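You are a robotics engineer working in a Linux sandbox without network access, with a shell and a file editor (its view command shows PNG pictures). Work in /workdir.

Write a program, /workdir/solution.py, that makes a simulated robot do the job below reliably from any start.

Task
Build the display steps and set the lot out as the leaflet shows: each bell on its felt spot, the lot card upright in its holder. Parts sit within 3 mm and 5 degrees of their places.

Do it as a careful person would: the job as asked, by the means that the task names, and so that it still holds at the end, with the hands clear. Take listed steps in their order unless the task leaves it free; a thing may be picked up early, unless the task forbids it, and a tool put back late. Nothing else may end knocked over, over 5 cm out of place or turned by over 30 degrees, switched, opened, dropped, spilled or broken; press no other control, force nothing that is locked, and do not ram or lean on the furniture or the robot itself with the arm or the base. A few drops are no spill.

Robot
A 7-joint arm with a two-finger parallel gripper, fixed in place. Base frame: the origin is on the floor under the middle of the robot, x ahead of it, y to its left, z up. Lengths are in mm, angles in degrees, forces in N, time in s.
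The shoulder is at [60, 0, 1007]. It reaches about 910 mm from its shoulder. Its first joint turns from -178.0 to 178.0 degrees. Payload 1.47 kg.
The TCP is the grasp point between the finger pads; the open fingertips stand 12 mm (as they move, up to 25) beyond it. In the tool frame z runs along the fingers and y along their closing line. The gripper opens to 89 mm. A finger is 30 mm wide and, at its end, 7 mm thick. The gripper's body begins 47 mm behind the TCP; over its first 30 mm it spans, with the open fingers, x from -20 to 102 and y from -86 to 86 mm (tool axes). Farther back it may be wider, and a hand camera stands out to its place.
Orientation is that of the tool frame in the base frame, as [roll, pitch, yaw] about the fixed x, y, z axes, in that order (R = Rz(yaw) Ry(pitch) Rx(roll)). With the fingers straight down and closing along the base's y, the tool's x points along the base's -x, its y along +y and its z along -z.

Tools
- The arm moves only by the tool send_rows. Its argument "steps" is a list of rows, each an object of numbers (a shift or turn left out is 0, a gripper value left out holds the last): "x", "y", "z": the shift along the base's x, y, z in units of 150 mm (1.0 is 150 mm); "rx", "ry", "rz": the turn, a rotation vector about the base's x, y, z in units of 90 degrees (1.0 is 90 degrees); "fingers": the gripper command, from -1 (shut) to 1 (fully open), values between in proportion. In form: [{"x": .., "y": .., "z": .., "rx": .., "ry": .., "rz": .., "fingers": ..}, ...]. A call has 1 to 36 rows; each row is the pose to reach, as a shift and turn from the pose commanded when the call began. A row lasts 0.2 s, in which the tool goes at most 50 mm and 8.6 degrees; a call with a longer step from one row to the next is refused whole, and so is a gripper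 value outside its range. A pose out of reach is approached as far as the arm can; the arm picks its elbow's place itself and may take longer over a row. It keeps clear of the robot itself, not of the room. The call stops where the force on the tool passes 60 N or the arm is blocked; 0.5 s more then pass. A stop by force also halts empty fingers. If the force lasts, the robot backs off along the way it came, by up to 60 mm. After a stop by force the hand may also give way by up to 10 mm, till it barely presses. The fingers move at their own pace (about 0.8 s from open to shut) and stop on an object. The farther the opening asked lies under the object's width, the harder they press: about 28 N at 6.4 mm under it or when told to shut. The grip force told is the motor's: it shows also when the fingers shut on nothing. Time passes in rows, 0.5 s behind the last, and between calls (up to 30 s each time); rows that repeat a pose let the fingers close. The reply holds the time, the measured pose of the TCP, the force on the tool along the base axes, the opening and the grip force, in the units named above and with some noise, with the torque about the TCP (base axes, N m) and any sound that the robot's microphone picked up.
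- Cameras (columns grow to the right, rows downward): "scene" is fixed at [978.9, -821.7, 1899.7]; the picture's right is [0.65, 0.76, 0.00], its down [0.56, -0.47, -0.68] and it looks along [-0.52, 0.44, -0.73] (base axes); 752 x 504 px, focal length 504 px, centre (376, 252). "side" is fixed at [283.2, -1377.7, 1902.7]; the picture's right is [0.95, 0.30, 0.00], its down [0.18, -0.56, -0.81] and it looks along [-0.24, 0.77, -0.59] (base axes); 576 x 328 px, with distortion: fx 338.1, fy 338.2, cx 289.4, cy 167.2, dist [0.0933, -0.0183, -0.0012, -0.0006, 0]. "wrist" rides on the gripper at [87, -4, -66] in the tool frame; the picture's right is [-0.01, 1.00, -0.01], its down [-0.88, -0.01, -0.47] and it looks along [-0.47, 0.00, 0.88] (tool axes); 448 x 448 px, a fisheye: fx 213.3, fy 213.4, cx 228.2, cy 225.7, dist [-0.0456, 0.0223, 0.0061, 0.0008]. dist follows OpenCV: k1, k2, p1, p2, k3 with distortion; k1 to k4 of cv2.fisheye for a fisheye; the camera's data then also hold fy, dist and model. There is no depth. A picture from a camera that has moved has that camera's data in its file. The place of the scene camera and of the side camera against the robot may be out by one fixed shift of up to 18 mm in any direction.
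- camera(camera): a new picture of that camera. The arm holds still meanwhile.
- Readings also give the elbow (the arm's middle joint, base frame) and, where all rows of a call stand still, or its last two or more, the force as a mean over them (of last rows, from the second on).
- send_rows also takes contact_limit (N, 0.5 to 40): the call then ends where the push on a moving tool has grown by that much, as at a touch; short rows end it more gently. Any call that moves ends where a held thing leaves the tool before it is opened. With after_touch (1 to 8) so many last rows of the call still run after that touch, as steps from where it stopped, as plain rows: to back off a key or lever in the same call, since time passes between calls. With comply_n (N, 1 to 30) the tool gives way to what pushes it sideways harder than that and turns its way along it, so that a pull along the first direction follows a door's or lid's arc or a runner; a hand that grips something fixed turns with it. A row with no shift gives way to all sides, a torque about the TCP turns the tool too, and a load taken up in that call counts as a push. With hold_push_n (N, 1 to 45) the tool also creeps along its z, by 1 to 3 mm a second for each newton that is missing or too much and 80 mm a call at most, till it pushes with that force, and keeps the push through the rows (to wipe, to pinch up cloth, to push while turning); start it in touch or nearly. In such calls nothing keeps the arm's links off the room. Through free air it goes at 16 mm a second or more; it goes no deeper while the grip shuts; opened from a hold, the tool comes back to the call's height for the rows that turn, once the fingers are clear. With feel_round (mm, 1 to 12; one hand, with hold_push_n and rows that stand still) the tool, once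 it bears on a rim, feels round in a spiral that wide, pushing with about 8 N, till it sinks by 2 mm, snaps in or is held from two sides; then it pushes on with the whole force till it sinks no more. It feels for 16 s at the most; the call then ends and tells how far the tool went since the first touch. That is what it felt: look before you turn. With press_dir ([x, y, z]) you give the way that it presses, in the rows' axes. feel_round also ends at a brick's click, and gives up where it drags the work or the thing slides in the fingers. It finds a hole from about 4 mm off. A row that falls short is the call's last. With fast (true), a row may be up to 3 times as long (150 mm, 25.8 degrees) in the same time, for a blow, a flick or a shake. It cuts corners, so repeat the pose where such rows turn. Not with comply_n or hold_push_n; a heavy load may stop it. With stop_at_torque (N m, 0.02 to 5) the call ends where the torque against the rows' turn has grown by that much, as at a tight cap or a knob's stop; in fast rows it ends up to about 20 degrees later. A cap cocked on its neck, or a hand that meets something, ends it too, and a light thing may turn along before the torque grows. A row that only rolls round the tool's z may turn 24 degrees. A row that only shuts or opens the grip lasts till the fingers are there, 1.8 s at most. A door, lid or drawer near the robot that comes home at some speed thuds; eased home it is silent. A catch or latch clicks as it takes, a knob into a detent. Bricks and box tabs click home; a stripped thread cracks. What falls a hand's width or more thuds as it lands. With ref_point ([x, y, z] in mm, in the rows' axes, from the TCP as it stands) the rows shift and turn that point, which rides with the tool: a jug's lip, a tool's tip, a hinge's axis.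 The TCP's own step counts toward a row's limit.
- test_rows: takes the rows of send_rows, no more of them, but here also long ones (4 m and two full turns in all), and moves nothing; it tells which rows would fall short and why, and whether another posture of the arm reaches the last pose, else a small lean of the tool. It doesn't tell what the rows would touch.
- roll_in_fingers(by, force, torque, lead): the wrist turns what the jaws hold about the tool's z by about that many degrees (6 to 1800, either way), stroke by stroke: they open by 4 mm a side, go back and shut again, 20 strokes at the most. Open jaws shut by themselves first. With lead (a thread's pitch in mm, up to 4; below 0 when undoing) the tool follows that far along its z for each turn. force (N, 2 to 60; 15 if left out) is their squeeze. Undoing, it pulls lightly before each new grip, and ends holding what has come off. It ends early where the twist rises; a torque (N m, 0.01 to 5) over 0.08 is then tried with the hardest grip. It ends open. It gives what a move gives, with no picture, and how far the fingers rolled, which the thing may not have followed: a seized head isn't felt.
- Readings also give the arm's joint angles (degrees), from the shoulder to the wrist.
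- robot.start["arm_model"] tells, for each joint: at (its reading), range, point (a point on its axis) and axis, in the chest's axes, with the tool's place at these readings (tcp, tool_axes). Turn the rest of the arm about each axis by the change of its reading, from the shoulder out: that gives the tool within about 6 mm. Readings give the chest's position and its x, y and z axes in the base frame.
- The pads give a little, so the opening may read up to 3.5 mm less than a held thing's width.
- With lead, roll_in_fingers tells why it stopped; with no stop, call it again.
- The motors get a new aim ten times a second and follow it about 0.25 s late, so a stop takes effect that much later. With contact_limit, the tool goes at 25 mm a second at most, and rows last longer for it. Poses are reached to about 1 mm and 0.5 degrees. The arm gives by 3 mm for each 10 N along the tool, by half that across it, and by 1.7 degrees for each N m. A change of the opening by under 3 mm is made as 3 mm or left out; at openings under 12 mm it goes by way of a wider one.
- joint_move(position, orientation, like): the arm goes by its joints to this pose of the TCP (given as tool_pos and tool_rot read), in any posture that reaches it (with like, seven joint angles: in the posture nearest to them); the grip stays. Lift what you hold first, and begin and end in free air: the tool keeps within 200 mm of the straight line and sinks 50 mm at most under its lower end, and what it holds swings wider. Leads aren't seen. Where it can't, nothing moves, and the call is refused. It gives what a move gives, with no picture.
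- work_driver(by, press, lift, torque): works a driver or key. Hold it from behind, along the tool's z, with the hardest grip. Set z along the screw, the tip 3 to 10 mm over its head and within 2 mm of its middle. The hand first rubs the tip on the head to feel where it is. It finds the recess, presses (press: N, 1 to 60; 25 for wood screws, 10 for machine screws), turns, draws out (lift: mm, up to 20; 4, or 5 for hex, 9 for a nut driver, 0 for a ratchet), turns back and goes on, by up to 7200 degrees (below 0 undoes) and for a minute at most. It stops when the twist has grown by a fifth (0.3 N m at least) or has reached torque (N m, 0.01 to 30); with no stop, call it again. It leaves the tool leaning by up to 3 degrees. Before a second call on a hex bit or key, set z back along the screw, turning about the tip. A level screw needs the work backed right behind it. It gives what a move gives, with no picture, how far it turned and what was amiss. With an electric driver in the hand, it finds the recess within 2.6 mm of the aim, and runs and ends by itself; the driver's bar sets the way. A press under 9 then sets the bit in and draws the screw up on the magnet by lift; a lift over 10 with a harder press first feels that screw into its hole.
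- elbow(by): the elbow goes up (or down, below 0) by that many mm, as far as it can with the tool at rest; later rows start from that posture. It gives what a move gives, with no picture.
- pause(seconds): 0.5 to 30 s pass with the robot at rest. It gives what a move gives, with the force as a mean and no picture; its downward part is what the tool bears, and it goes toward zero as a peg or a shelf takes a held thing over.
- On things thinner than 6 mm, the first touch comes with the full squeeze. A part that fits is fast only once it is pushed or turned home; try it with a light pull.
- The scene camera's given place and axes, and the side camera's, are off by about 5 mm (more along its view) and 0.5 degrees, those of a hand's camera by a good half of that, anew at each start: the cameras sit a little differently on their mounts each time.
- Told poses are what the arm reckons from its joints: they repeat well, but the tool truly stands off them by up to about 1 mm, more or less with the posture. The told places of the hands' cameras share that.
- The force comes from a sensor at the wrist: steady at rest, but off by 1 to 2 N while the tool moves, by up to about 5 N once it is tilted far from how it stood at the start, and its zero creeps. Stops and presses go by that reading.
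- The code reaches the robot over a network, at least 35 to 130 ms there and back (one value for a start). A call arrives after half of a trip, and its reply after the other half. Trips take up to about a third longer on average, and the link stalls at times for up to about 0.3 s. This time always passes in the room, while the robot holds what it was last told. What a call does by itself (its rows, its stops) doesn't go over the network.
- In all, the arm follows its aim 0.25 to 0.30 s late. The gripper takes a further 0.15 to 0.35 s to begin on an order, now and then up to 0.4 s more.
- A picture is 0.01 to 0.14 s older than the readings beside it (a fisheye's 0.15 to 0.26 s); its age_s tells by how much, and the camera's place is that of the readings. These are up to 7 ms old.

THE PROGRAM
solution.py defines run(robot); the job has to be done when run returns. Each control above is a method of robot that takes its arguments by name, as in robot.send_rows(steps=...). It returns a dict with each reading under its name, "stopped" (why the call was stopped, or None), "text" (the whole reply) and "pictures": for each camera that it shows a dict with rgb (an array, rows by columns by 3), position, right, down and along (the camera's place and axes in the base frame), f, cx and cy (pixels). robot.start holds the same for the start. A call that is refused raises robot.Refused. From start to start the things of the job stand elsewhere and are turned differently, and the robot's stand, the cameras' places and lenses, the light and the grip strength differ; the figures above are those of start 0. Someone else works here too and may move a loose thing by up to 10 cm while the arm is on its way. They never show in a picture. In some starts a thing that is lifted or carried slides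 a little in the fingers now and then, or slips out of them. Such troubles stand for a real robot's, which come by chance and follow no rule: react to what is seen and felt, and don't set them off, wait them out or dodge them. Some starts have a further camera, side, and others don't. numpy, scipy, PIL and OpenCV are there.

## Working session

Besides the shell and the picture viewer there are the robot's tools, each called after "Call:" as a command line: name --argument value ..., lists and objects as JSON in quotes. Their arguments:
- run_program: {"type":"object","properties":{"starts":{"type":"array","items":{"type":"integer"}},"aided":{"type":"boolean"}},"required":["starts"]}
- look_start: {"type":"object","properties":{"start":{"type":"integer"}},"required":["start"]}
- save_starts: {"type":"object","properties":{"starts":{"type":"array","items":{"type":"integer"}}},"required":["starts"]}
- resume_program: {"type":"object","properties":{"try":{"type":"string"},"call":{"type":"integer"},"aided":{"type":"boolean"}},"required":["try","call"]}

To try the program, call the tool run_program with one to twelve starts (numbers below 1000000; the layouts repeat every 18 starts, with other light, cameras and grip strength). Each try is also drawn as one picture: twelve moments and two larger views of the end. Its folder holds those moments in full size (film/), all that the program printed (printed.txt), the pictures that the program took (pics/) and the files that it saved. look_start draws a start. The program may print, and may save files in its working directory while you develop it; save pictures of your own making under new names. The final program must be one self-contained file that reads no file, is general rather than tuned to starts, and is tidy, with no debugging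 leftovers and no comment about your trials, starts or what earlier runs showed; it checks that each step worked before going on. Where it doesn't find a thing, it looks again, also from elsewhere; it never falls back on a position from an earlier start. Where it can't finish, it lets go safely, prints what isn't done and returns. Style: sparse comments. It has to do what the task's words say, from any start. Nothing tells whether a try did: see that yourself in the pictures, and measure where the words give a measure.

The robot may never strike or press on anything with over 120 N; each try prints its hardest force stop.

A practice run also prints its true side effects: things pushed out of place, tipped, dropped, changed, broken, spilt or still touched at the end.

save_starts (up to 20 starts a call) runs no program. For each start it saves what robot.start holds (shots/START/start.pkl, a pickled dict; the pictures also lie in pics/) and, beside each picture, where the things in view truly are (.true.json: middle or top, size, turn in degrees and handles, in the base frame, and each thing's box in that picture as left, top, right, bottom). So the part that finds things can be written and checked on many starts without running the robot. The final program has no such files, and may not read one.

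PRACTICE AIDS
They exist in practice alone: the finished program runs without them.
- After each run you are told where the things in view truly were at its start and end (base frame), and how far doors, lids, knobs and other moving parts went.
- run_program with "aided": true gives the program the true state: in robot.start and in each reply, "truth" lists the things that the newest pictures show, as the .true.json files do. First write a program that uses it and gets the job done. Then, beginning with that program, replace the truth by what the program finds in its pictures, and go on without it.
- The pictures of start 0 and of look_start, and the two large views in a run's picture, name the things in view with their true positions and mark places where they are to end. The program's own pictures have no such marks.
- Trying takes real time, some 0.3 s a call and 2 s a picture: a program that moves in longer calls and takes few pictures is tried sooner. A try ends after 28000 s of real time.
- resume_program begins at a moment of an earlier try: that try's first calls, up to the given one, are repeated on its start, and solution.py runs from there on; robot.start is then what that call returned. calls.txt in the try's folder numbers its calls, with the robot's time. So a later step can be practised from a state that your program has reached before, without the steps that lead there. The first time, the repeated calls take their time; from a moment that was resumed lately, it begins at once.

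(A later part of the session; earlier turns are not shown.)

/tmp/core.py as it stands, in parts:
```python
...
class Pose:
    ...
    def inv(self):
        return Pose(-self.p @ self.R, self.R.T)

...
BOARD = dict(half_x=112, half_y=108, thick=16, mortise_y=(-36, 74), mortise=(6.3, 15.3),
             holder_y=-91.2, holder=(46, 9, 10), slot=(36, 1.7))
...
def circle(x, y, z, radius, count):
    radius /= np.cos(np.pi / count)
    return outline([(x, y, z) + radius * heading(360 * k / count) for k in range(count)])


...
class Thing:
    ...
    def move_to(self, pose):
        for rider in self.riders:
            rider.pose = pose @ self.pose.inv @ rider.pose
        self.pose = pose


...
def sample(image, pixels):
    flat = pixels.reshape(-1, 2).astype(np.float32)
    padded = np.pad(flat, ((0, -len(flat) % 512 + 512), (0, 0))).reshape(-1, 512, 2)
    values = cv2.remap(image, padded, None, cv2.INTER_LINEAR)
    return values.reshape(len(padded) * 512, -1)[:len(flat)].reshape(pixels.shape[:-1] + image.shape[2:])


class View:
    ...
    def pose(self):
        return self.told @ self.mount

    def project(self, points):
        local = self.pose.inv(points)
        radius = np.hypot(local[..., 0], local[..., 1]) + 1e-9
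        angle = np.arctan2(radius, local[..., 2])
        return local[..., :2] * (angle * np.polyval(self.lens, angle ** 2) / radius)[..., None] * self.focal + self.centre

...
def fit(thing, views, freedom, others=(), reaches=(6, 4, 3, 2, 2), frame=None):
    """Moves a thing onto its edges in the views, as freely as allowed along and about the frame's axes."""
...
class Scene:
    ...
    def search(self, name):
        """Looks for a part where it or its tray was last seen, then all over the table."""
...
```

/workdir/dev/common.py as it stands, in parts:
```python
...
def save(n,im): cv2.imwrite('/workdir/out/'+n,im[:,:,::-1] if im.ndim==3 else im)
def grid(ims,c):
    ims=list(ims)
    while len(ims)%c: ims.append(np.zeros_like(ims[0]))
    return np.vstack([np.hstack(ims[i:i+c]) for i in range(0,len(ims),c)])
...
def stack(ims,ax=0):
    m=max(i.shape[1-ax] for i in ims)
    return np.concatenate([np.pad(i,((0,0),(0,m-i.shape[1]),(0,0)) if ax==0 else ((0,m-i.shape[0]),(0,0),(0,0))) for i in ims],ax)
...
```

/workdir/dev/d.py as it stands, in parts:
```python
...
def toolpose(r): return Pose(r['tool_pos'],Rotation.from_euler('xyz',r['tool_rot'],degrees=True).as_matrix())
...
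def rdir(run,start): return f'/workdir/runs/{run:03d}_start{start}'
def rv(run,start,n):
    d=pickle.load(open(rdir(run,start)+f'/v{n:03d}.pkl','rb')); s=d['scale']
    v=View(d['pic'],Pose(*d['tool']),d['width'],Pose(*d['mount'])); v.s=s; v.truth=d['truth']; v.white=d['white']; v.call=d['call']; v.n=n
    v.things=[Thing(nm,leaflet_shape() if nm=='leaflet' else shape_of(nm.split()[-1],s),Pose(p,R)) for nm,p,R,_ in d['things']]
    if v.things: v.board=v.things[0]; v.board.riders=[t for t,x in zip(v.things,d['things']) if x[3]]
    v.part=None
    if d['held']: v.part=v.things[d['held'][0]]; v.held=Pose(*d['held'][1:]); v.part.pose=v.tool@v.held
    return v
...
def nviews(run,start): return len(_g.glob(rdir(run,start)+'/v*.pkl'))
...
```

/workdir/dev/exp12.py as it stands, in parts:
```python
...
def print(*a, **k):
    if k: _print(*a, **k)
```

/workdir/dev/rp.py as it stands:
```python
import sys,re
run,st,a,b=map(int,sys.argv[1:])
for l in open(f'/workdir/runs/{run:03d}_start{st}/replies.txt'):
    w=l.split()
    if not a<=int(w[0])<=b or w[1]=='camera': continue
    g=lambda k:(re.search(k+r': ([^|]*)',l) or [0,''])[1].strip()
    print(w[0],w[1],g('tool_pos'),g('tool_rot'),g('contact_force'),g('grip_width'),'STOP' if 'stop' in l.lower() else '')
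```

```bash
cd /workdir && for s in 82 84 89 95; do echo == $s; awk '/pick card/{f=1} f' runs/033_start$s/log.txt | grep -v "sits3\|confirm" | cut -c1-130; done
```

```text
== 82
 770.2 c580 pick card w -0.05 lean 0 side 0 [-0.1 -0.  -0.1]
 777.6 c586   held v109 card 0.78 [ 0.  0. -0.] [-0. -0.  0.] w 1.90 lag [-0.54  0.64] 
 784.0 c589 touch card [ 0.  -0.3 -0.6] free
 785.0 c591   held v110 card 0.79 [-0.  -0.2 -0. ] [-0. -0.  0.] w 1.90 lag [ 0.21 -0.29] 
 791.6 c594 touch card [ 0.5 -0.3 21.1] 
 794.0 c596 touch card [-0.9  0.2 21. ] 
 796.4 c598 touch card [ 0.2  0.2 21.1] 
 798.5 c600 touch card [ 0.1 -0.1 21.1] 
 801.9 c602 touch card [-0.6  0.  11.4] 
 806.3 c604 touch card [8.6 1.3 0.5] 
 812.0 c607 touch card [-0.3  0.2  7.8] 
 818.5 c613 sits1 card True 0.94 [ 0.3 -0.1  0. ] 0.77
 836.6 c629 PRINT The steps are built and the lot is set out.
 841.9 c631 cpu 94.61
== 84
 758.8 c583 pick card w 0.08 lean 0 side 0 [-0.   0.2 -0.2]
 766.2 c589   held v109 card 0.77 [ 0.  -0.2 -0. ] [-0. -0.  0.] w 2.00 lag [-0.26 -0.14] 
 771.8 c592 touch card [-0.5  0.2 -0.1] free
 772.9 c594   held v110 card 0.76 [-0.   0.1 -0. ] [-0. -0.  0.] w 2.00 lag [-0.17  0.32] 
 779.5 c597 touch card [ 0.3  0.2 20.4] 
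 781.7 c599 touch card [-0.7  0.1 20.3] 
 785.2 c601 touch card [ 0.6 -0.1 11.1] 
 789.5 c603 touch card [ 4.2  6.1 -0.4] 
 795.2 c606 touch card [ 0.  -0.2  8.9] 
 801.9 c612 sits1 card True 0.82 [0.2 0.2 0. ] 2.47
 819.8 c629 PRINT The steps are built and the lot is set out.
 823.5 c630 cpu 76.50
== 89
 930.5 c703 pick card w 0.12 lean 0 side 0 [-0.3  0.6 -0.1]
 937.9 c709   held v142 card 0.72 [ 0.  -0.1  0. ] [-0.  0. -0.] w 2.00 lag [-0.6   0.44] 
 944.2 c712 touch card [-0.2 -0.3  0.1] free
 945.3 c714   held v143 card 0.74 [-0.  0. -0.] [-0. -0. -0.] w 2.00 lag [-0.06 -0.18] 
 952.0 c717 touch card [ 0.3  0.5 20.9] 
 954.7 c719 touch card [-0.2 -0.6 20.7] 
 956.9 c721 touch card [-0.1  0.4 21. ] 
 959.1 c723 touch card [ 0.2  0.  20.7] 
 961.1 c725 touch card [ 0.   0.4 20.7] 
 964.6 c727 touch card [ 0.  -0.2 11.4] 
 966.5 c729 touch card [13.9 -6.1 -0.3] 
 970.9 c732 touch card [-0.1  0.2  9.4] 
 977.3 c738 sits1 card True 0.70 [-0.3 -0.3  0. ] 2.76
 995.9 c754 PRINT The steps are built and the lot is set out.
1001.2 c756 cpu 125.02
== 95
 831.1 c605 pick card w -0.08 lean 0 side 0 [ 0.3  0.1 -0. ]
 839.3 c611   held v110 card 0.78 [ 0.  -0.2  0. ] [0. 0. 0.] w 1.90 lag [0.07 0.56] 
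 845.1 c614 touch card [0.5 0.6 0.2] free
 846.3 c616   held v111 card 0.58 [-0.   0.3  0. ] [ 0.   0.  -0.1] w 1.90 lag [0.48 0.58] 
 853.4 c619 touch card [ 0.3 -0.2 21.6] 
 855.9 c621 touch card [ 0.   0.6 21.5] 
 858.6 c623 touch card [ 0.   0.5 21.6] 
 861.3 c625 touch card [ 0.1 -0.3 21.3] 
 865.1 c627 touch card [-0.1 -0.3 11.5] 
 869.5 c629 touch card [ 4.3 -7.   0.4] 
 875.0 c632 touch card [ 0.1 -0.4  7.1] 
 882.0 c638 sits1 card True 0.87 [0.1 0.3 0. ] 3.40
 901.4 c654 PRINT The steps are built and the lot is set out.
 906.9 c656 cpu 77.45
```

```bash
cd /workdir && python3 dev/rp.py 33 89 715 738; echo; python3 dev/rp.py 33 82 600 613; grep "^729 \|^731 " runs/033_start89/replies.txt | cut -c1-700; python3 dev/mont.py 33 89 143 144 145 146 147; cat dev/mont.py
```

```text
715 send_rows [513.4, 361.1, 835.0] [179.9, -14.1, -22.6] [-0.2, 0.2, -0.2] 2.0 
716 send_rows [513.4, 361.2, 834.9] [179.9, -14.1, -22.6] [-0.2, 0.1, -0.1] 2.0 
717 send_rows [513.7, 361.4, 817.3] [179.8, -14.1, -22.6] [-0.2, 0.5, 0.7] 2.0 STOP
718 send_rows [513.0, 359.1, 817.1] [-179.7, -13.8, -22.7] [0.5, 0.5, 1.2] 2.0 
719 send_rows [512.6, 358.9, 817.1] [-179.9, -13.7, -22.6] [-0.1, -0.3, 1.1] 2.0 STOP
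720 send_rows [512.5, 359.2, 817.4] [179.9, -13.9, -23.1] [-0.4, 0.0, 2.2] 2.0 
721 send_rows [512.5, 359.4, 817.4] [179.8, -14.0, -23.0] [-0.2, 0.0, 1.1] 2.0 STOP
722 send_rows [512.4, 358.7, 817.4] [-180.0, -13.9, -22.6] [-0.1, 1.1, 1.8] 2.0 
723 send_rows [512.7, 358.6, 817.1] [179.9, -13.8, -22.6] [-0.2, 0.2, 1.0] 2.0 STOP
724 send_rows [512.4, 358.4, 817.2] [-179.9, -13.9, -22.7] [1.3, 0.7, 1.7] 2.0 
725 send_rows [512.3, 358.5, 817.1] [179.9, -13.8, -22.6] [0.4, 0.1, 1.2] 2.0 STOP
726 send_rows [511.7, 357.2, 816.9] [179.9, -13.8, -23.1] [-0.1, 0.3, -0.1] 2.0 
727 send_rows [512.1, 357.4, 807.8] [179.9, -13.8, -23.1] [0.0, 0.8, 0.5] 2.0 STOP
728 send_rows [511.9, 357.3, 808.0] [179.7, -14.1, -22.5] [-0.3, 2.4, -1.9] 2.0 
729 send_rows [512.2, 357.1, 809.0] [179.9, -14.0, -22.6] [-0.1, 0.9, -1.1] 2.0 STOP
730 send_rows [512.2, 357.2, 809.0] [179.8, -14.1, -22.5] [0.5, 0.7, -0.6] 2.0 
731 send_rows [518.0, 354.4, 808.0] [-179.9, -5.6, -22.6] [1.6, 0.3, 1.7] 2.0 STOP
732 send_rows [517.9, 354.6, 808.0] [-179.9, -5.6, -22.6] [0.6, 0.2, 1.1] 2.0 STOP
733 send_rows [517.2, 354.3, 807.9] [-179.9, -5.0, -22.6] [-0.1, 0.1, 0.2] 5.9 
734 pause [517.2, 354.3, 807.8] [-179.9, -5.0, -22.6] [-0.1, 0.2, 0.0] 5.9 
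735 send_rows [517.3, 354.3, 807.8] [-179.9, -5.0, -22.6] [0.0, 0.1, 0.0] 16.0 
736 send_rows [517.4, 354.0, 868.5] [-179.9, -5.0, -22.6] [-0.3, 0.1, -0.2] 16.0 
737 pause [517.5, 354.0, 868.2] [-179.9, -5.0, -22.6] [-0.3, 0.1, 0.0] 16.0 

600 send_rows [525.3, 169.5, 830.1] [179.6, -13.7, 10.5] [-0.2, 0.4, 1.1] 1.9 STOP
601 send_rows [525.3, 169.2, 829.0] [-179.9, -13.9, 10.8] [0.1, 0.0, 0.1] 1.9 
602 send_rows [524.7, 169.1, 820.4] [-179.9, -14.1, 10.8] [0.4, 0.0, 0.6] 1.9 STOP
603 send_rows [525.5, 169.4, 821.3] [-179.9, -13.6, 10.2] [0.3, 0.0, -0.2] 1.9 
604 send_rows [518.6, 167.6, 822.4] [-179.9, -13.6, 10.3] [1.1, 0.4, 0.6] 1.9 STOP
605 send_rows [519.1, 167.6, 821.1] [-179.9, -13.6, 10.8] [0.5, 0.2, 0.2] 1.9 
606 send_rows [530.4, 170.4, 814.9] [179.8, 0.3, 10.8] [0.2, 0.0, 0.2] 1.9 
607 send_rows [530.5, 170.1, 813.5] [179.9, 0.2, 10.8] [0.2, 0.8, 0.2] 1.9 STOP
608 send_rows [530.5, 170.0, 813.5] [179.9, 0.2, 10.8] [0.5, 0.1, 0.1] 6.1 
609 pause [530.5, 170.0, 813.5] [179.9, 0.2, 10.8] [0.5, 0.6, 0.1] 6.1 
610 send_rows [530.5, 170.0, 813.5] [179.9, 0.2, 10.8] [0.4, 0.4, -0.1] 16.0 
611 send_rows [530.2, 169.9, 873.4] [179.9, 0.2, 10.8] [0.3, 0.1, 0.1] 16.0 
612 pause [530.2, 170.0, 873.5] [179.9, 0.2, 10.8] [0.3, 0.1, 0.1] 16.0 
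729 send_rows {'contact_limit': 2.5} time_s: 966.5 | tool_pos: [512.2, 357.1, 809.0] | tool_rot: [179.9, -14.0, -22.6] | contact_force: [-0.1, 0.9, -1.1] | wrist_torque: [0.01, -0.06, 0.0] | grip_width: 2.0 | finger_force: 23.2 | joint angles: [48.0, 28.3, -6.9, 108.6, -15.4, 38.3, 76.3] | joints allow a turn about the tool's z of: [140.0, -270.0] | stopped in row 3: the force on the tool changed by as much as was asked; the commanded pose now lies on the row's line, as far along as the tool got
731 send_rows {'contact_limit': 4} time_s: 969.7 | tool_pos: [518.0, 354.4, 808.0] | tool_rot: [-179.9, -5.6, -22.6] | contact_force: [1.6, 0.3, 1.7] | wrist_torque: [0.02, -0.22, 0.02] | grip_width: 2.0 | finger_force: 23.8 | joint angles: [40.7, 30.1, -1.8, 104.2, -5.8, 43.1, 65.9] | joints allow a turn about the tool's z of: [150.0, -270.0] | stopped in row 10: the force on the tool changed by as much as was asked; the commanded pose now lies on the row's line, as far along as the tool got
149
"""mont.py RUN START i j k ...: wrist pictures by index (negative from the end)."""
import sys,glob,cv2,numpy as np
run,s=int(sys.argv[1]),int(sys.argv[2])
P=sorted(glob.glob(f'/workdir/runs/{run:03d}_start{s}/pics/*_wrist.png'),key=lambda p:int(p.split('/')[-1].split('_')[0]))
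ims=[]
for i in map(int,sys.argv[3:]):
    im=cv2.resize(cv2.imread(P[i]),(500,500),interpolation=cv2.INTER_CUBIC); cv2.putText(im,f"{i}:"+P[i].split('/')[-1][:3],(5,25),0,0.8,(0,0,255),2); ims.append(im)
while len(ims)%3: ims.append(ims[0]*0)
cv2.imwrite('/workdir/out/a.png',np.vstack([np.hstack(ims[k:k+3]) for k in range(0,len(ims),3)]))
print(len(P))
```

```bash
cd /workdir/dev && cat > c36.py <<'E'
"""Card zoomed, turned so that the slot runs level."""
from d import *
def zoom(v,b,s,k=4,size=(500,330)):
    seat=b.pose@Pose(np.array((0,BOARD['holder_y'],0))*s)
    a,c,m=v.project(seat(np.array([(-35,0,10),(35,0,10),(0,0,25)])*s)); k=300/np.linalg.norm(c-a)
    A=cv2.getRotationMatrix2D(tuple(m.astype(float)),np.degrees(np.arctan2(*(c-a)[::-1])),k); A[:,2]+=np.array(size)/2-m
    return cv2.warpAffine((255*(v.rgb/255)**.7).astype(np.uint8),A,size,flags=cv2.INTER_CUBIC)
if __name__=='__main__':
    ims=[]
    for n in (144,145,147): v=rv(33,89,n); ims.append(zoom(v,v.board,v.s))
    for st,idx in ((96,(-7,-3,-1)),(98,(-4,-3,-1)),(102,(-4,-3,-2)),(97,(-4,-3,-1))):
        V,b,s,_=pickle.load(open(f'/tmp/f{st}.pkl','rb')); ims+=[zoom(V[i],b,s) for i in idx]
    save('b.png',grid(ims,3))
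E
python3 c36.py
```

```text
(no output)
```

View /workdir/out/b.png

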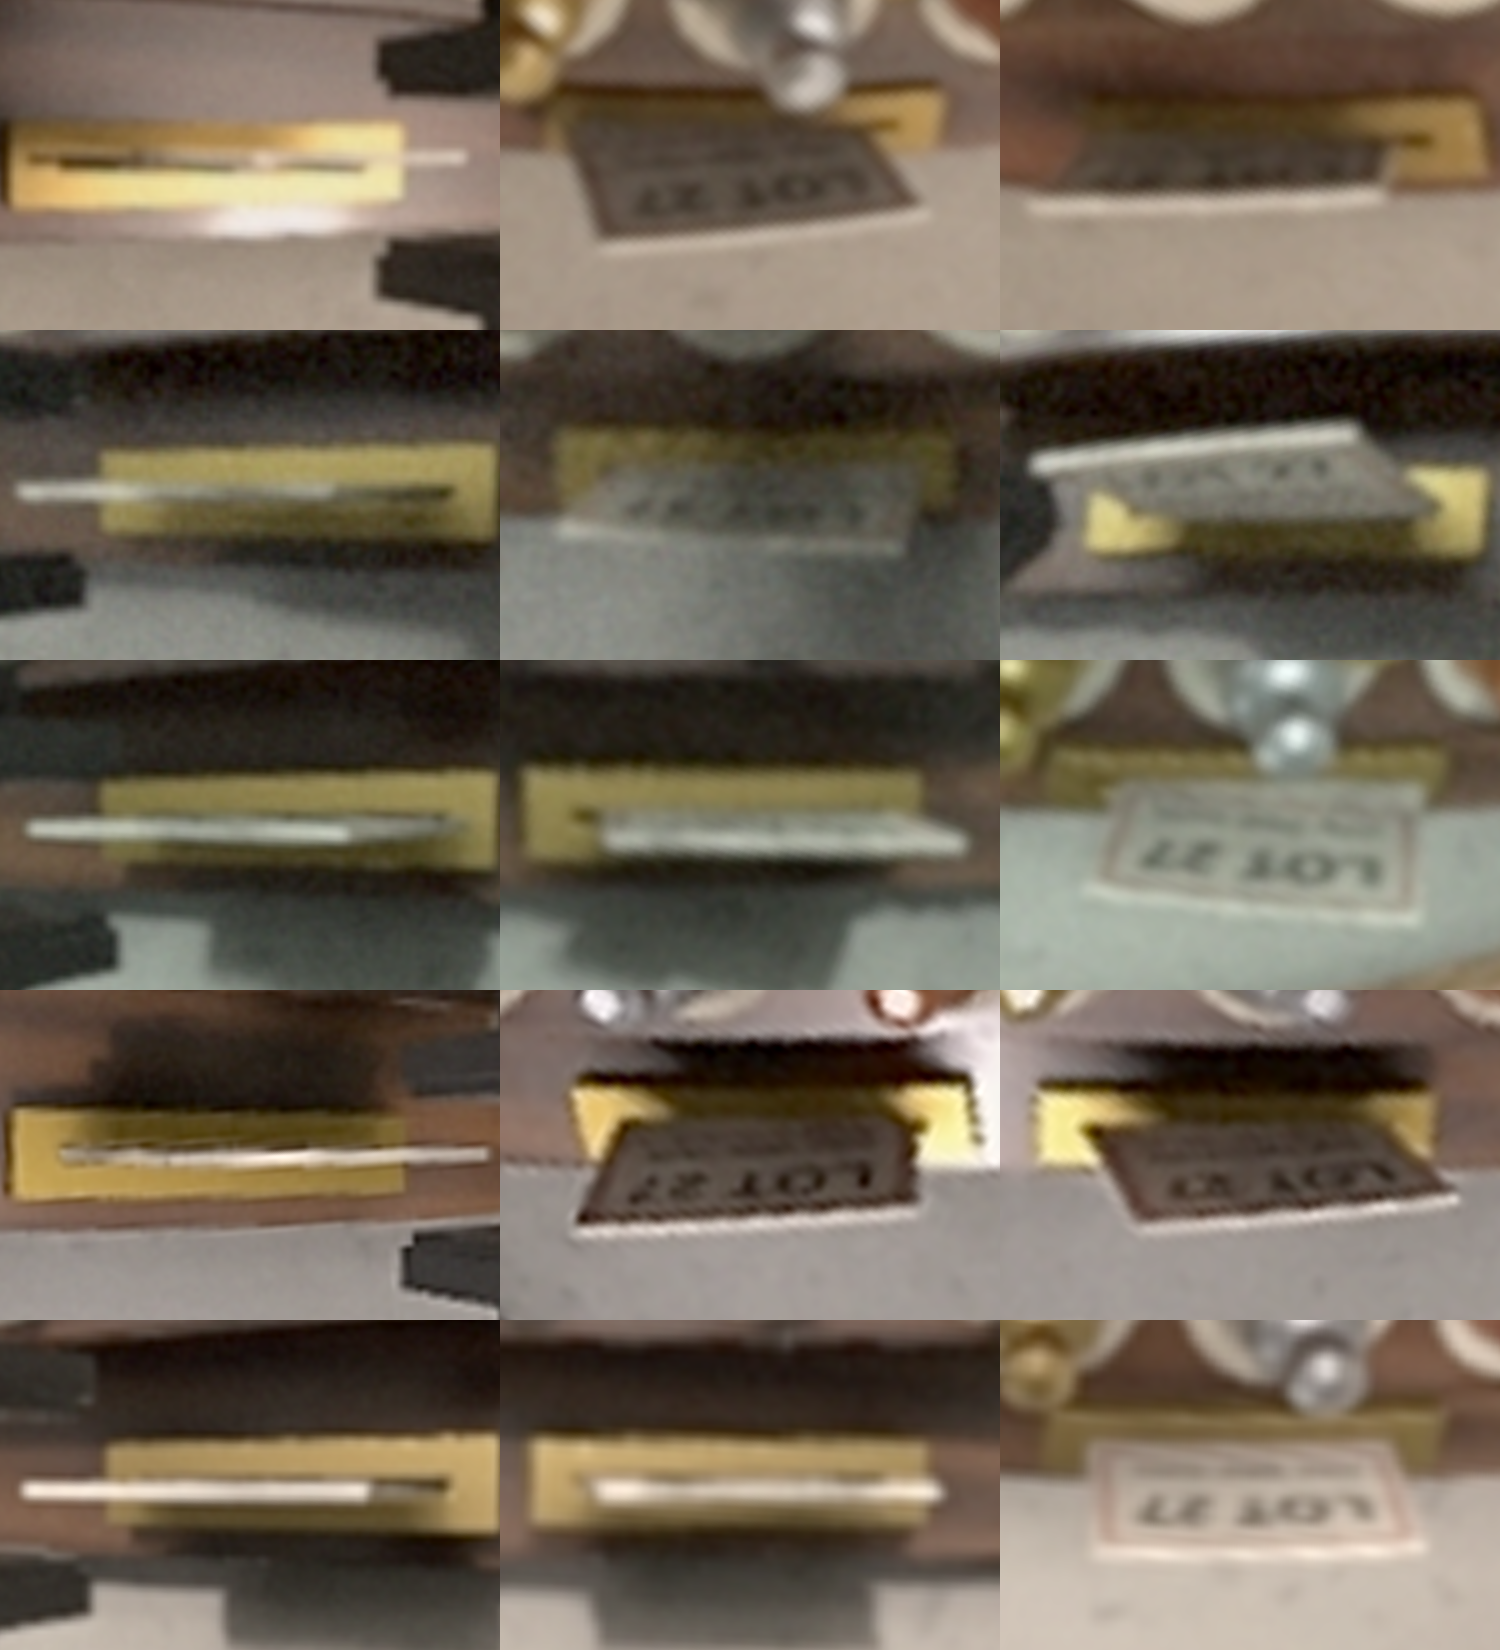

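```bash
cd /workdir/dev && cat > c37.py <<'E'
from d import *
import glob,re,sys
def rows(run,st):
    R={}
    for l in open(rdir(run,st)+'/replies.txt'):
        g=lambda k:(re.search(k+r': ([^|]*)',l) or [0,'None'])[1].strip()
        R[int(l.split()[0])]=dict(l=l,tool_pos=eval(g('tool_pos')),tool_rot=eval(g('tool_rot')),f=eval(g('contact_force')),t=eval(g('wrist_torque')),stop=(re.search(r'stopped in row (\d+)',l) or [0,'-'])[1])
    return R
for run in map(int,sys.argv[1:]):
  for d in sorted(glob.glob(f'/workdir/runs/{run:03d}_start*')):
    st=int(d.split('start')[1])
    try: R=rows(run,st)
    except FileNotFoundError: continue
    for c in [c for c in R if "'contact_limit': 2.5" in R[c]['l']]:
        n=max(i for i in range(nviews(run,st)-40,nviews(run,st)) if pickle.load(open(d+f'/v{i:03d}.pkl','rb'))['call']<c); v=rv(run,st,n); s=v.s
        if v.part is None: continue
        seat=rv(run,st,min(n+1,nviews(run,st)-1)).board.pose@Pose(np.array((0,BOARD['holder_y'],0))*s)
        E=lambda k:seat.inv@toolpose(R[k])@v.held
        ends=np.array([(35*s,0,0),(-35*s,0,0)]); lo=np.argmin(E(c)(ends)[:,2]); sg=np.sign(E(c)(ends)[lo,0])
        F=lambda k:(np.array(R[k]['f'])@seat.R*[sg,1,1]).round(1)
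        P=lambda k,i:(E(k)(ends)[i]*[sg,1,1]-[35*s*(1 if i==lo else -1),0,0]).round(1)
        print(run,st,'in',P(c-2,lo),'F',F(c-1),'slide',R[c]['stop'],P(c,lo),F(c),'turn',R[c+2]['stop'],P(c+2,1-lo),F(c+2),'end',P(c+3,lo)[2],P(c+3,1-lo)[2])
E
python3 c37.py 18 19 20 21 25 28 33 | sed 's/  */ /g;s/\[ /[/g'
```

```text
18 18 in [-7.5 -1. -0.2] F [0.4 -0.9 0.4] slide 16 [-0.2 -0.9 1.6] [-0.5 -1. 0.7] turn - [1.8 -1.1 0.7] [-0.9 -0.1 -0.6] end 0.4 0.0
18 19 in [-8.3 1.4 -6.3] F [-0.4 0.2 -0.3] slide 16 [1.1 1.4 -5.1] [-1.4 -0. -0.5] turn 10 [1.7 1.9 3. ] [-0.5 -0.3 1.8] end -2.9 3.0
18 20 in [-7.7 -0.4 0.2] F [-0.7 -0.5 -1.2] slide 8 [-4.1 0.6 1.3] [-0. -0.5 -1. ] turn 10 [-2.5 -0.4 10.4] [-0.2 0.4 0.9] end 4.3 10.4
18 21 in [-8.1 0.7 0.3] F [-0.3 -0.3 0.6] slide 14 [-0.8 0.7 1.6] [-1.4 -0.6 0.3] turn - [0.5 1. 1.9] [0.3 0. 0.1] end 0.7 0.5
18 22 in [-8. -0.1 0.1] F [-0. -0.2 0.3] slide 14 [-1.4 0.3 1.3] [-1. 0.1 0.3] turn - [0.4 0.4 1.7] [-0.2 -0.1 0.1] end 1.0 0.8
18 23 in [-8. 0.1 0.5] F [0.5 0.6 0.4] slide 16 [-1. -0.3 1.6] [-0.3 0.8 0.2] turn - [0.9 -0.5 1.4] [0.2 0.6 0.2] end 0.6 0.5
18 25 in [-8.6 -0.8 0.8] F [-0. 0.2 0.2] slide 15 [-0.6 -0.2 2.3] [-1.4 0.5 -0.4] turn - [0.7 -0.1 2.2] [0.3 0.1 0.1] end 0.8 1.1
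18 26 in [-8.1 -0.5 0.3] F [-0.5 0.4 -0.3] slide 15 [-0.9 -0.4 2.2] [-0.7 0.3 -0.1] turn - [1.3 -0.7 1.5] [0. -0.4 -0.6] end 0.7 0.3
18 28 in [-8.2 -0.1 -0.2] F [-0. 0.3 0.1] slide 15 [-0.6 -0.1 1. ] [-0.9 -0.1 -0.5] turn - [1.3 -0.2 1. ] [0.3 0.1 -0.1] end 0.1 0.1
18 29 in [-8. 0.1 0.3] F [1.4 0.2 0.3] slide 15 [0.2 0.3 1.9] [0.4 0.6 0.4] turn - [2. -0. 1.8] [0.6 -0.2 0.2] end 1.0 0.9
21 46 in [-8.5 -0.6 -0.2] F [-0.5 0.7 0.1] slide 15 [-0.3 -0.5 1.3] [-0.7 0.3 -0.1] turn - [0.8 -0.9 0.7] [-0.4 0.7 -0.2] end 0.4 0.3
21 47 in [-8.1 0. 0.6] F [0.4 -0.4 0.4] slide 15 [-0.4 -0.3 2.5] [-0.4 0.1 0.3] turn - [1. 0.4 1.5] [0.1 0.1 0.1] end 0.8 0.8
21 48 in [-8. 0.2 0.4] F [0.4 1. -1.3] slide 13 [-0.8 0.4 1.9] [-0.4 -0. -1.5] turn - [0.6 0.5 1.5] [0.3 -2.4 0.4] end 0.4 0.5
21 49 in [-8.4 0.9 0.3] F [0.3 -0.1 0.1] slide 15 [-0.5 1.2 1.6] [-0.6 0. -0.2] turn - [1.2 1.1 1.1] [0.3 -0.7 -0.1] end 0.3 0.3
21 50 in [-8.2 -0.2 0.5] F [-0.6 0.7 1.3] slide 14 [-1.5 -0.4 2.2] [-1.6 0.8 1. ] turn - [0.6 -0.1 1.6] [-1.4 -0. 0.9] end 0.9 0.7
21 51 in [-8.2 -0.2 0.5] F [0.3 0.9 -0.2] slide 15 [-1.2 -0.1 1.8] [-0.5 1.3 -0.4] turn - [0.8 -0.3 1.6] [0.3 0.7 -0.3] end 0.8 0.8
21 52 in [-7.9 -0.1 -0.4] F [0.5 0.5 -1.2] slide 16 [0.1 0.2 1.6] [-0.3 0.3 -1.4] turn - [1.9 -0.1 0.4] [1. 0.6 -0.9] end 0.1 0.0
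21 53 in [-8.4 -0.6 0.2] F [-0.9 -0.9 -0.4] slide 15 [-0.7 -0.5 1.7] [-1.7 -0.9 -0.4] turn - [0.5 -0.6 1.5] [-1.2 -0.7 0. ] end 0.0 0.3
21 54 in [-8.4 -0.7 0.5] F [-0.2 -0.3 0. ] slide 15 [-0.4 0.3 1.9] [-0.9 -0.1 -0.1] turn - [1.4 -0.6 1.7] [0. -0.5 0.2] end 0.7 0.4
21 55 in [-8.1 0.4 1. ] F [0.5 0.2 -0.8] slide 13 [-1.2 0.4 2.2] [-0.4 0.5 -0.8] turn - [0.1 0.8 2. ] [0.7 0.1 -0.7] end 0.8 0.8
25 59 in [-8.3 -0.5 -0.3] F [0.5 -0.1 0.2] slide 14 [-1.3 0.1 1.6] [-0.4 0.1 0.2] turn - [0.8 -0.8 0.9] [0.4 -0.4 0. ] end 0.2 0.2
25 60 in [-8.2 1.1 0.1] F [0.8 0. 0.7] slide 15 [-0.1 0.5 2.2] [-0.5 0.5 0.8] turn - [0.7 0.5 1.7] [-0.5 0.1 0.4] end 0.4 0.5
25 63 in [-7.7 -0.5 0.4] F [-0.3 -0.3 0.3] slide 14 [-0.5 -0.6 1.9] [-1.2 -0.4 0. ] turn - [1.4 -0.7 0.8] [-0.8 0.3 -0.1] end 1.1 0.6
25 66 in [-8.7 1.2 0.8] F [0.2 -1. 0.6] slide 14 [-0.9 1.2 2.3] [-0.1 -1.5 0.9] turn - [0.1 1.2 1.6] [0.3 -1. 0.2] end 0.5 0.6
25 67 in [-9.3 0.4 0.3] F [-0.5 0.7 0.1] slide 16 [-0.6 0.1 1.8] [-1.3 0.7 0.5] turn - [1.4 0.3 1.8] [-1. 0.3 0.3] end 0.7 0.2
25 68 in [-8. -0.9 -0.1] F [-1.3 0.5 -0.7] slide 15 [-1.1 -1.1 1.5] [-2.1 0.2 -0.8] turn - [1.2 -1.1 0.6] [-0.9 1.1 -0.9] end 0.5 0.1
25 69 in [-8.5 -1.2 0.4] F [0.5 -0. -0.1] slide 15 [-1.2 -0.5 1.6] [-0.8 -0. -0.5] turn - [-0.1 -0.9 1.2] [0.2 -0. -0. ] end 0.5 0.7
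25 70 in [-8. 1. 4.1] F [-0.4 -0. -0.6] slide 15 [-0.1 0.9 6.1] [-1.4 -0.2 -0.4] turn - [1. 0.8 5.6] [-0.6 -0.2 0.1] end 0.1 0.1
25 71 in [-8. 0.4 0. ] F [-0. -0.4 0.2] slide 16 [-0.2 0.8 1.2] [-0.7 -0.5 0.1] turn - [1.9 0.5 0.7] [-0.6 -0.8 0.1] end 0.8 0.5
28 72 in [-8.2 -0.1 0.4] F [0.4 0. -0.2] slide 19 [2.1 -0.1 1.9] [0.5 0.3 -0.2] turn 10 [2.2 -0.2 10.2] [0.3 -0.2 2. ] end 3.2 9.2
28 73 in [-8.3 1. 0.3] F [-0.6 -0.4 -0.2] slide 16 [0.3 1. 1.8] [-0.9 -0.5 0. ] turn - [0.7 0.5 1.6] [-1.4 -0.9 0. ] end 0.4 0.6
28 74 in [-8. -0.1 -0.1] F [-0.3 0.7 -0. ] slide 14 [-1.1 -0.1 1.8] [-1.6 0.5 0.5] turn - [0.4 -0.5 0.7] [-0.3 0.3 0.3] end -0.2 -0.2
28 75 in [-8.5 1. 0.3] F [0.2 -0.5 0.3] slide 14 [-1. 0.8 2.2] [-0.8 -1.1 0.4] turn - [0.5 1. 2. ] [0.3 -0.6 0.6] end 0.3 0.5Traceback (most recent call last):
  File "/workdir/dev/c37.py", line 15, in <module>
    n=max(i for i in range(nviews(run,st)-40,nviews(run,st)) if pickle.load(open(d+f'/v{i:03d}.pkl','rb'))['call']<c); v=rv(run,st,n); s=v.s
ValueError: max() iterable argument is empty
```

```bash
cd /workdir/dev && cat restore.py; for f in exp10.py exp11.py exp12.py; do echo "## $f"; cat $f; done; grep -l card exp*.py; cat sub.py; sed -n 55,160p ../src/40_vision.py
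```

```text
def restore(robot, path):
    d = pickle.load(open(path, 'rb')); robot = _Spy(robot)
    if 'wrist' not in robot.start.get('pictures', {}): robot.start['pictures'] = robot.camera(camera='wrist')['pictures']
    st = pickle.load(open('/workdir/shots/0/start.pkl', 'rb'))
    r = robot.pause(seconds=0.5)
    for k, x in r.items():
        if k != 'pictures': robot.start[k] = x
    robot.start.setdefault('arm_model', st['arm_model'])
    job = Job(robot); sc = job.scene; s = sc.scale = d['scale']; sc.white = d['white']
    sc.mount.p, sc.mount.R = d['mount']
    sc.things = [Thing(n, leaflet_shape() if n == 'leaflet' else shape_of(n.split()[-1], s), Pose(p, R)) for n, p, R, _ in d['things']]
    sc.board = sc.things[0]; sc.board.riders = [t for t, x in zip(sc.things, d['things']) if x[3]]
    sc.plan = d.get('plan') or [[f'{f} {k}' for f in fs] for k, fs in ROWS]; sc.trays = d.get('trays', {})
    job.steps = job.list_steps()
    for st in job.steps:
        for t in sc.board.riders:
            if t.name.split()[-1] == st.name.split()[-1] and np.linalg.norm(t.pose.p - sc.board.pose(st.seat.p)) < 9: st.part = t
    if d['held']: job.part = sc.things[d['held'][0]]; job.taken = job.held = Pose(*d['held'][1:])
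    return job
## exp10.py

def restore(robot, path):
    d = pickle.load(open(path, 'rb')); robot = _Spy(robot)
    if 'wrist' not in robot.start.get('pictures', {}): robot.start['pictures'] = robot.camera(camera='wrist')['pictures']
    st = pickle.load(open('/workdir/shots/0/start.pkl', 'rb'))
    r = robot.pause(seconds=0.5)
    for k, x in r.items():
        if k != 'pictures': robot.start[k] = x
    robot.start.setdefault('arm_model', st['arm_model'])
    job = Job(robot); sc = job.scene; s = sc.scale = d['scale']; sc.white = d['white']
    sc.mount.p, sc.mount.R = d['mount']
    sc.things = [Thing(n, leaflet_shape() if n == 'leaflet' else shape_of(n.split()[-1], s), Pose(p, R)) for n, p, R, _ in d['things']]
    sc.board = sc.things[0]; sc.board.riders = [t for t, x in zip(sc.things, d['things']) if x[3]]
    sc.plan = d.get('plan') or [[f'{f} {k}' for f in fs] for k, fs in ROWS]; sc.trays = d.get('trays', {})
    job.steps = job.list_steps()
    for st in job.steps:
        for t in sc.board.riders:
            if t.name.split()[-1] == st.name.split()[-1] and np.linalg.norm(t.pose.p - sc.board.pose(st.seat.p)) < 9: st.part = t
    if d['held']: job.part = sc.things[d['held'][0]]; job.taken = job.held = Pose(*d['held'][1:])
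    return job

def run(robot):
    _STATE.clear()
    job = restore(robot, '/workdir/runs/028_start77/v113.pkl')
    try:
        job.inspect([s for s in job.steps if s.part and s.name not in JOINTS])
        print([s.name for s in job.steps if not s.part])
    except Exception: print(traceback.format_exc()[-600:])
## exp11.py


_lift = Job.lift
def lift(self, limit):
    _lift(self, limit)
    if self.part.kind == 'brace' and not _STATE.get('dropped'):
        _STATE['dropped'] = True
        rng = np.random.default_rng(int(self.scene.board.pose.p[0] * 100))
        t = self.origin @ self.held.inv
        self.arm.move(t.turned(t.R[:, 0] * rng.uniform(-9, 9) + Z * rng.uniform(-6, 6), Z * 0) + (Z * rng.uniform(45, 90) + t.R[:, 1] * rng.uniform(-14, 14)))
        self.arm.grip(30); self.arm.rest(); self.arm.grip(0)
        raise Trouble('test drop')
Job.lift = lift
_carry = Job.carry_out
def carry(self, step):
    if step.name == 'tread': raise Trouble('the test ends here')
    _carry(self, step)
Job.carry_out = carry
def print(*a, **k):
    if not k: log('PRINT', *a); _print(str(a[0])[:70])
    else: _print(*a, **k)
## exp12.py


def trial(self, seat, depth, variant):
    arm, part = self.arm, self.part
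    allowance, play = JOINTS[part.kind]; n = 0
    for i in (0, 0, 1, -1):
        along, across, _ = self.grasp.frame(self.goal(seat)).R.T
        aim = self.goal(seat) + along * i * play
        arm.move(aim + Z * (depth + 18), aim + Z * (depth + 6), step=5, contact_limit=4)
        aim = aim + -arm.lag
        if variant == 'A': pat = [(0, j * .6, 0) for j in (0, 1, -1, 2, -2, 3, -3)]
        if variant == 'B': pat = [(0, j, 0) for j in (0, 1.3, -1.3, 2.2, -2.2, 3, -3)]
        if variant == 'C': pat = [(0, 0, 0), (0, 1.5, 0), (0, -1.5, 0), (2, 1.8, .8), (2, -1.8, .8), (-2, 1.8, -.8), (-2, -1.8, -.8)]
        done = False
        for a, c, w in pat:
            n += 1
            if self.lower((aim + (across * c + along * a)).turned(Z * w, self.grasp.pad)) < allowance: done = True; break
        arm.move(Pose(arm.pose.p + Z * (aim.p[2] + depth + 20 - arm.aim.p[2]), arm.pose.R), step=4)
        self.scene.follow_board(self.sight())
        if done: return n
    return 99
def insert(self, seat, depth):
    res = {v: [] for v in 'ABC'}
    for k in range(6):
        for v in 'ABC':
            res[v].append(trial(self, seat, depth, v)); log('TRIAL', v, res[v][-1])
    _print(res); raise SystemError('end')
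Job.insert = insert
def print(*a, **k):
    if k: _print(*a, **k)
exp1.py
exp3.py
def sub(p,*pairs):
    p='/workdir/'+p; s=open(p).read()
    for a,b in pairs:
        assert a in s,(p,a)
        s=s.replace(a,b)
    open(p,'w').write(s)
def between(p,a,b,new):
    p='/workdir/'+p; s=open(p).read(); i=s.index(a); j=s.index(b,i) if b else len(s)
    open(p,'w').write(s[:i]+new+s[j:])
    for part in [thing] + [rider for rider in thing.riders if rider.kind in JOINTS]:
        local_eye = part.pose.inv(eye)
        points, tangents = part.shape.seen_from(local_eye, view.focal[0])
        keep = ~part.shape.hides(local_eye, points)
        points, tangents = part.pose(points[keep]), tangents[keep] @ part.pose.R.T
        keep = view.shows(points) & ~covered(eye, points, [t for t in others if t is not part])
        edges.append(np.array([points[keep], tangents[keep]]))
    return np.concatenate(edges, 1)


def covered(eye, points, things):
    hidden = np.zeros(len(points), bool)
    for thing in things:
        back = thing.pose.inv
        hidden |= blocked(back(eye), back(points), thing.shape.boxes + [[-1, -1, 0], [1, 1, -1]])
    return hidden


def measure_edges(view, points, tangents, reach, contrast=CONTRAST):
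    """For each edge point: the offset in px to the picture's edge, its strength, and px per mm of a shift."""
    pixels = view.project(points)
    jacobian = np.stack([view.project(points + axis * 0.1) - pixels for axis in (X, Y, Z)], -1) / 0.1
    along = unit((jacobian * tangents[:, None]).sum(-1))
    normal = along[:, ::-1] * [1, -1]
    offsets = np.arange(-reach - 1, reach + 1.01, 0.5)
    line = pixels[:, None] + normal[:, None] * offsets[:, None]
    profile = sum(sample(view.smooth, line + along[:, None] * k) for k in (-1.3, 0, 1.3)) / 3
    change = (profile[:, 2:] - profile[:, :-2]) / (profile.mean(1, keepdims=True) + 25)
    grey = change.mean(-1)
    slope = np.sqrt(grey ** 2 + 2 * ((change - grey[..., None]) ** 2).sum(-1))
    before, here, after = slope[:, :-2], slope[:, 1:-1], slope[:, 2:]
    offsets = offsets[2:-2]
    merit = (here >= before) * (here > after) * here / (here + 0.1) * np.exp(-(offsets / reach) ** 2)
    pick = np.arange(len(points)), merit.argmax(1)
    fine = 0.25 * (before[pick] - after[pick]) / np.minimum(before[pick] - 2 * here[pick] + after[pick], -1e-9)
    strength = (merit[pick] > 0) * here[pick] ** 2 / (here[pick] ** 2 + contrast ** 2)
    return offsets[pick[1]] + np.clip(fine, -0.5, 0.5), strength, (jacobian * normal[:, :, None]).sum(1)


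FLAT = (30, 30, 0, 0, 0, 20)  # freedom of a fit: mm along and degrees about the base's x, y, z
LEVEL = (30, 30, 10, 0, 0, 20)
UPRIGHT = (30, 30, 0, 0, 0, 0)
LOOSE = (30, 30, 20, 15, 15, 15)


def robust_step(jacobian, offsets, strength, tolerance, spread, gone):
    """Least squares that shrugs off stray edges; spread holds the parameters near where they began."""
    hold = np.diag(1 / (np.asarray(spread, float) ** 2 + 1e-10))
    step = np.zeros(jacobian.shape[1])
    for width in (2, 1.4, 1, 1):
        weight = strength / (1 + ((offsets - jacobian @ step) / (tolerance * width)) ** 2) ** 2
        weighted = jacobian.T * weight
        step = np.linalg.solve(weighted @ jacobian + hold, weighted @ offsets - hold @ gone)
    return step


def fit(thing, views, freedom, others=(), reaches=(6, 4, 3, 2, 2), frame=None):
    """Moves a thing onto its edges in the views, as freely as allowed along and about the frame's axes."""
    frame, gone = frame or Pose(thing.pose.p), np.zeros(6)
    for reach in reaches:
        rows = []
        for view in views:
            points, tangents = visible_edges(view, thing, others)
            offsets, strength, gain = measure_edges(view, points, tangents, reach)
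            rows.append(np.c_[gain @ frame.R, np.radians(np.cross(points - frame.p, gain)) @ frame.R, offsets, strength])
        rows = np.vstack(rows)
        step = robust_step(rows[:, :6], rows[:, 6], rows[:, 7], reach / 2.5, freedom, gone)
        gone += step
        thing.move_to(frame @ Pose(step[:3], turn(step[3:])) @ frame.inv @ thing.pose)
    return support(thing, views, others)


def support(thing, views, others=(), contrast=CONTRAST):
    """The share of a thing's visible edges that the views confirm."""
    found, expected = 0, 0
    for view in views:
        offsets, strength, _ = measure_edges(view, *visible_edges(view, thing, others), 3, contrast)
        found += (strength * np.exp(-(offsets / 1.2) ** 2)).sum()
        expected += len(offsets)
    return found / max(expected, 20)


def calibrate(board, scale, views, reaches, loose=1.0):
    """Fits the board's pose, the kit's scale and the camera's place on the hand together."""
    mount = views[0].mount
    spread = np.r_[30, 30, 30, 0, 0, 20, 0.1, loose * np.array([3, 3, 5, 0.4, 0.4, 0.4])]
    gone = np.r_[np.zeros(7), mount.p, turn_of(mount.R)]
    for reach in reaches:
        rows = []
        for view in views:
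            points, tangents = visible_edges(view, board, ())
            offsets, strength, gain = measure_edges(view, points, tangents, reach)
            arm, eye = points - board.pose.p, view.pose
            rows.append(np.c_[gain, np.radians(np.cross(arm, gain)), (arm * gain).sum(1), -gain @ eye.R,
                              -np.radians(np.cross(points - eye.p, gain)) @ eye.R, offsets, strength])
        rows = np.vstack(rows)
        step = robust_step(rows[:, :13], rows[:, 13], rows[:, 14], reach / 2.5, spread, gone)
        gone += step
        scale *= 1 + step[6]
        board.pose, board.shape = Pose(board.pose.p + step[:3], turn(step[3:6]) @ board.pose.R), board_shape(scale)
        mount.p, mount.R = mount(step[7:10]), mount.R @ turn(step[10:])
    board.support = support(board, views)
    return scale
```

```bash
cd /workdir/dev && cat > c38.py <<'E'
"""Rectifies the edge-on view onto the holder's top and the card's top; prints the lean from their centre lines."""
from d import *
import glob,sys
def sets(runs=(25,28,33)):
    for run in runs:
        for d in sorted(glob.glob(f'/workdir/runs/{run:03d}_start*')):
            st=int(d.split('start')[1]); n=nviews(run,st); W=[rv(run,st,i) for i in range(n-7,n)]; v=W[-1]; b=v.board
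            if not any(t.name=='card' for t in b.riders): continue
            things=[t for t in v.things if t.name!='card']; b.riders=[t for t in b.riders if t.name!='card']
            p0=b.pose; fit(b,W[-3:],(30,30,.1,0,0,20),things,(4,3,2,2)); p1=b.pose; b.pose=p0; b.move_to(p1)
            yield st,W,b,v.s,things
    for st in range(96,106): yield (st,*pickle.load(open(f'/tmp/f{st}.pkl','rb')))
def lean(v,seat,s):
    ys=np.arange(-14,14.01,.1); xs=np.arange(-25,25.1,1.)
    prof=lambda z:sample(v.rgb.astype(np.float32),v.project(seat(np.array([(x,y,z) for x in xs for y in ys]))).reshape(len(xs),len(ys),2))
    H,T=prof(10*s),prof(50*s); h,t=H.mean(0),T.mean(0)
    g=np.linalg.norm(ndimage.gaussian_filter1d(h,4,axis=0,order=1),axis=1)
    e=[ys[np.argmax(g*(abs(ys-k*9*s)<2))] for k in(-1,1)]; mid=np.mean(e)
    bl=t[:,2]; base=np.median(bl[abs(ys)<6]); w=np.clip(bl-(bl[abs(ys)<5.5].max()+base)/2,0,None)*(abs(ys)<5.5); top=(w*ys).sum()/w.sum()
    eye=seat.inv(v.pose.p); k=(eye[2]-50*s)/(eye[2]-10*s)
    return np.degrees((top-mid*k)/(45*s)),e[1]-e[0],(w>0).sum()*.1
if __name__=='__main__':
    S=list(sets()); pickle.dump(S,open('/tmp/cards.pkl','wb'))
    for st,W,b,s,things in S:
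        seat=b.pose@Pose(np.array((0,BOARD['holder_y'],0))*s)
        C=[v for v in W if np.linalg.norm(seat.inv(v.tool.p)[:2])<8 and abs(seat.inv(v.pose.p)[1])<12 and 100<seat.inv(v.tool.p)[2]<130]
        if C: print(st,'lean %.1f holder %.1f strip %.1f'%lean(C[-1],seat,s),end=' | ')
E
python3 c38.py; tail -75 ../runs/034_start96/calls.txt | head -45| awk '{printf "%s:%s:%s ",$1,$2,substr($4,1,4)}'
```

```text
59 lean 5.2 holder 17.5 strip 3.9 | 60 lean 0.3 holder 17.5 strip 2.6 | 63 lean -1.1 holder 17.1 strip 2.3 | 66 lean 0.3 holder 17.5 strip 2.7 | 67 lean 0.7 holder 17.5 strip 2.0 | 68 lean 5.3 holder 16.8 strip 3.5 | 69 lean -0.7 holder 17.8 strip 3.0 | 71 lean -5.4 holder 16.2 strip 3.5 | 72 lean 0.5 holder 17.5 strip 2.6 | 73 lean -1.1 holder 16.3 strip 4.0 | 74 lean -4.9 holder 16.3 strip 3.4 | 75 lean 0.5 holder 17.0 strip 2.9 | 79 lean 3.7 holder 17.0 strip 2.6 | 80 lean 0.2 holder 18.3 strip 2.2 | 81 lean 0.4 holder 17.2 strip 2.2 | 82 lean 0.6 holder 17.6 strip 2.1 | 83 lean 3.9 holder 17.1 strip 5.0 | 84 lean -2.2 holder 17.8 strip 2.1 | 85 lean -1.2 holder 17.7 strip 2.7 | 86 lean -0.8 holder 16.1 strip 1.5 | 87 lean -0.2 holder 17.4 strip 1.9 | 88 lean 0.1 holder 16.8 strip 2.0 | 89 lean -4.7 holder 16.0 strip 3.9 | 94 lean -0.0 holder 17.7 strip 2.5 | 95 lean 4.3 holder 17.6 strip 3.9 | 96 lean 0.7 holder 17.4 strip 2.6 | 97 lean -2.1 holder 16.9 strip 2.5 | 98 lean -0.5 holder 18.8 strip 3.1 | 99 lean -3.4 holder 15.0 strip 2.6 | 100 lean 1.9 holder 17.8 strip 2.1 | 101 lean 5.3 holder 16.9 strip 3.3 | 102 lean 0.2 holder 17.4 strip 2.2 | 103 lean 0.9 holder 17.6 strip 2.1 | 104 lean 5.0 holder 16.6 strip 3.8 | 105 lean -0.2 holder 17.5 strip 2.5 | 652:946.0:send 653:947.6:send 654:948.8:paus 655:948.9:came 656:950.3:send 657:951.4:paus 658:951.5:came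 659:952.4:send 660:954.4:send 661:955.8:send 662:957.3:send 663:958.4:paus 664:959.7:paus 665:959.8:came 666:960.8:send 667:962.4:send 668:963.9:send 669:965.6:join 670:966.7:paus 671:966.7:came 672:968.1:send 673:971.1:send 674:972.6:send 675:973.6:paus 676:973.7:came 677:975.4:send 678:976.2:send 679:980.3:send 680:981.3:send 681:983.9:send 682:984.8:send 683:987.0:send 684:987.8:send 685:990.0:send 686:991.3:send 687:992.7:send 688:993.8:paus 689:995.0:send 690:996.9:send 691:998.0:paus 692:998.1:came 693:1000.4:send 694:1002.0:send 695:1004.4:join 696:1005.4:send 
```

```bash
cd /workdir/dev && cat > c39.py <<'E'
from c38 import *
S=pickle.load(open('/tmp/cards.pkl','rb')); ims=[]
for st,W,b,s,things in S:
    if st not in (59,68,71,74,79,83,95,99,101,104,82,105): continue
    seat=b.pose@Pose(np.array((0,BOARD['holder_y'],0))*s)
    v=[v for v in W if np.linalg.norm(seat.inv(v.tool.p)[:2])<8 and abs(seat.inv(v.pose.p)[1])<12 and 100<seat.inv(v.tool.p)[2]<130][-1]
    eye=seat.inv(v.pose.p); sg=np.sign(eye[0])
    xs=np.arange(-92,58,.2)*sg; ys=np.arange(-18,18,.15); G=np.stack([*np.meshgrid(xs,ys),np.full((len(ys),len(xs)),10*s)],-1)
    px=v.project(seat(G.reshape(-1,3))).reshape(len(ys),len(xs),2).astype(np.float32)
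    im=cv2.remap(v.rgb.astype(np.uint8),px[...,0],px[...,1],cv2.INTER_CUBIC)
    for ln,col in((0,(0,255,255)),(5,(255,0,0)),(-5,(255,0,0))):
        for x in(-35,-20,0,20,35):
            p=np.array((x*s,45*s*np.radians(ln),50*s)); q=eye+(p-eye)*(eye[2]-10*s)/(eye[2]-p[2])
            cv2.circle(im,(int((q[0]*sg+92)/.2),int((q[1]+18)/.15)),2,col,-1)
    cv2.putText(im,'%d eye y %.1f  est %.1f'%(st,eye[1],lean(v,seat,s)[0]),(4,18),0,.6,(255,255,255),2); ims.append(im)
save('b.png',grid(ims,2))
E
python3 c39.py
```

```text
(no output)
```

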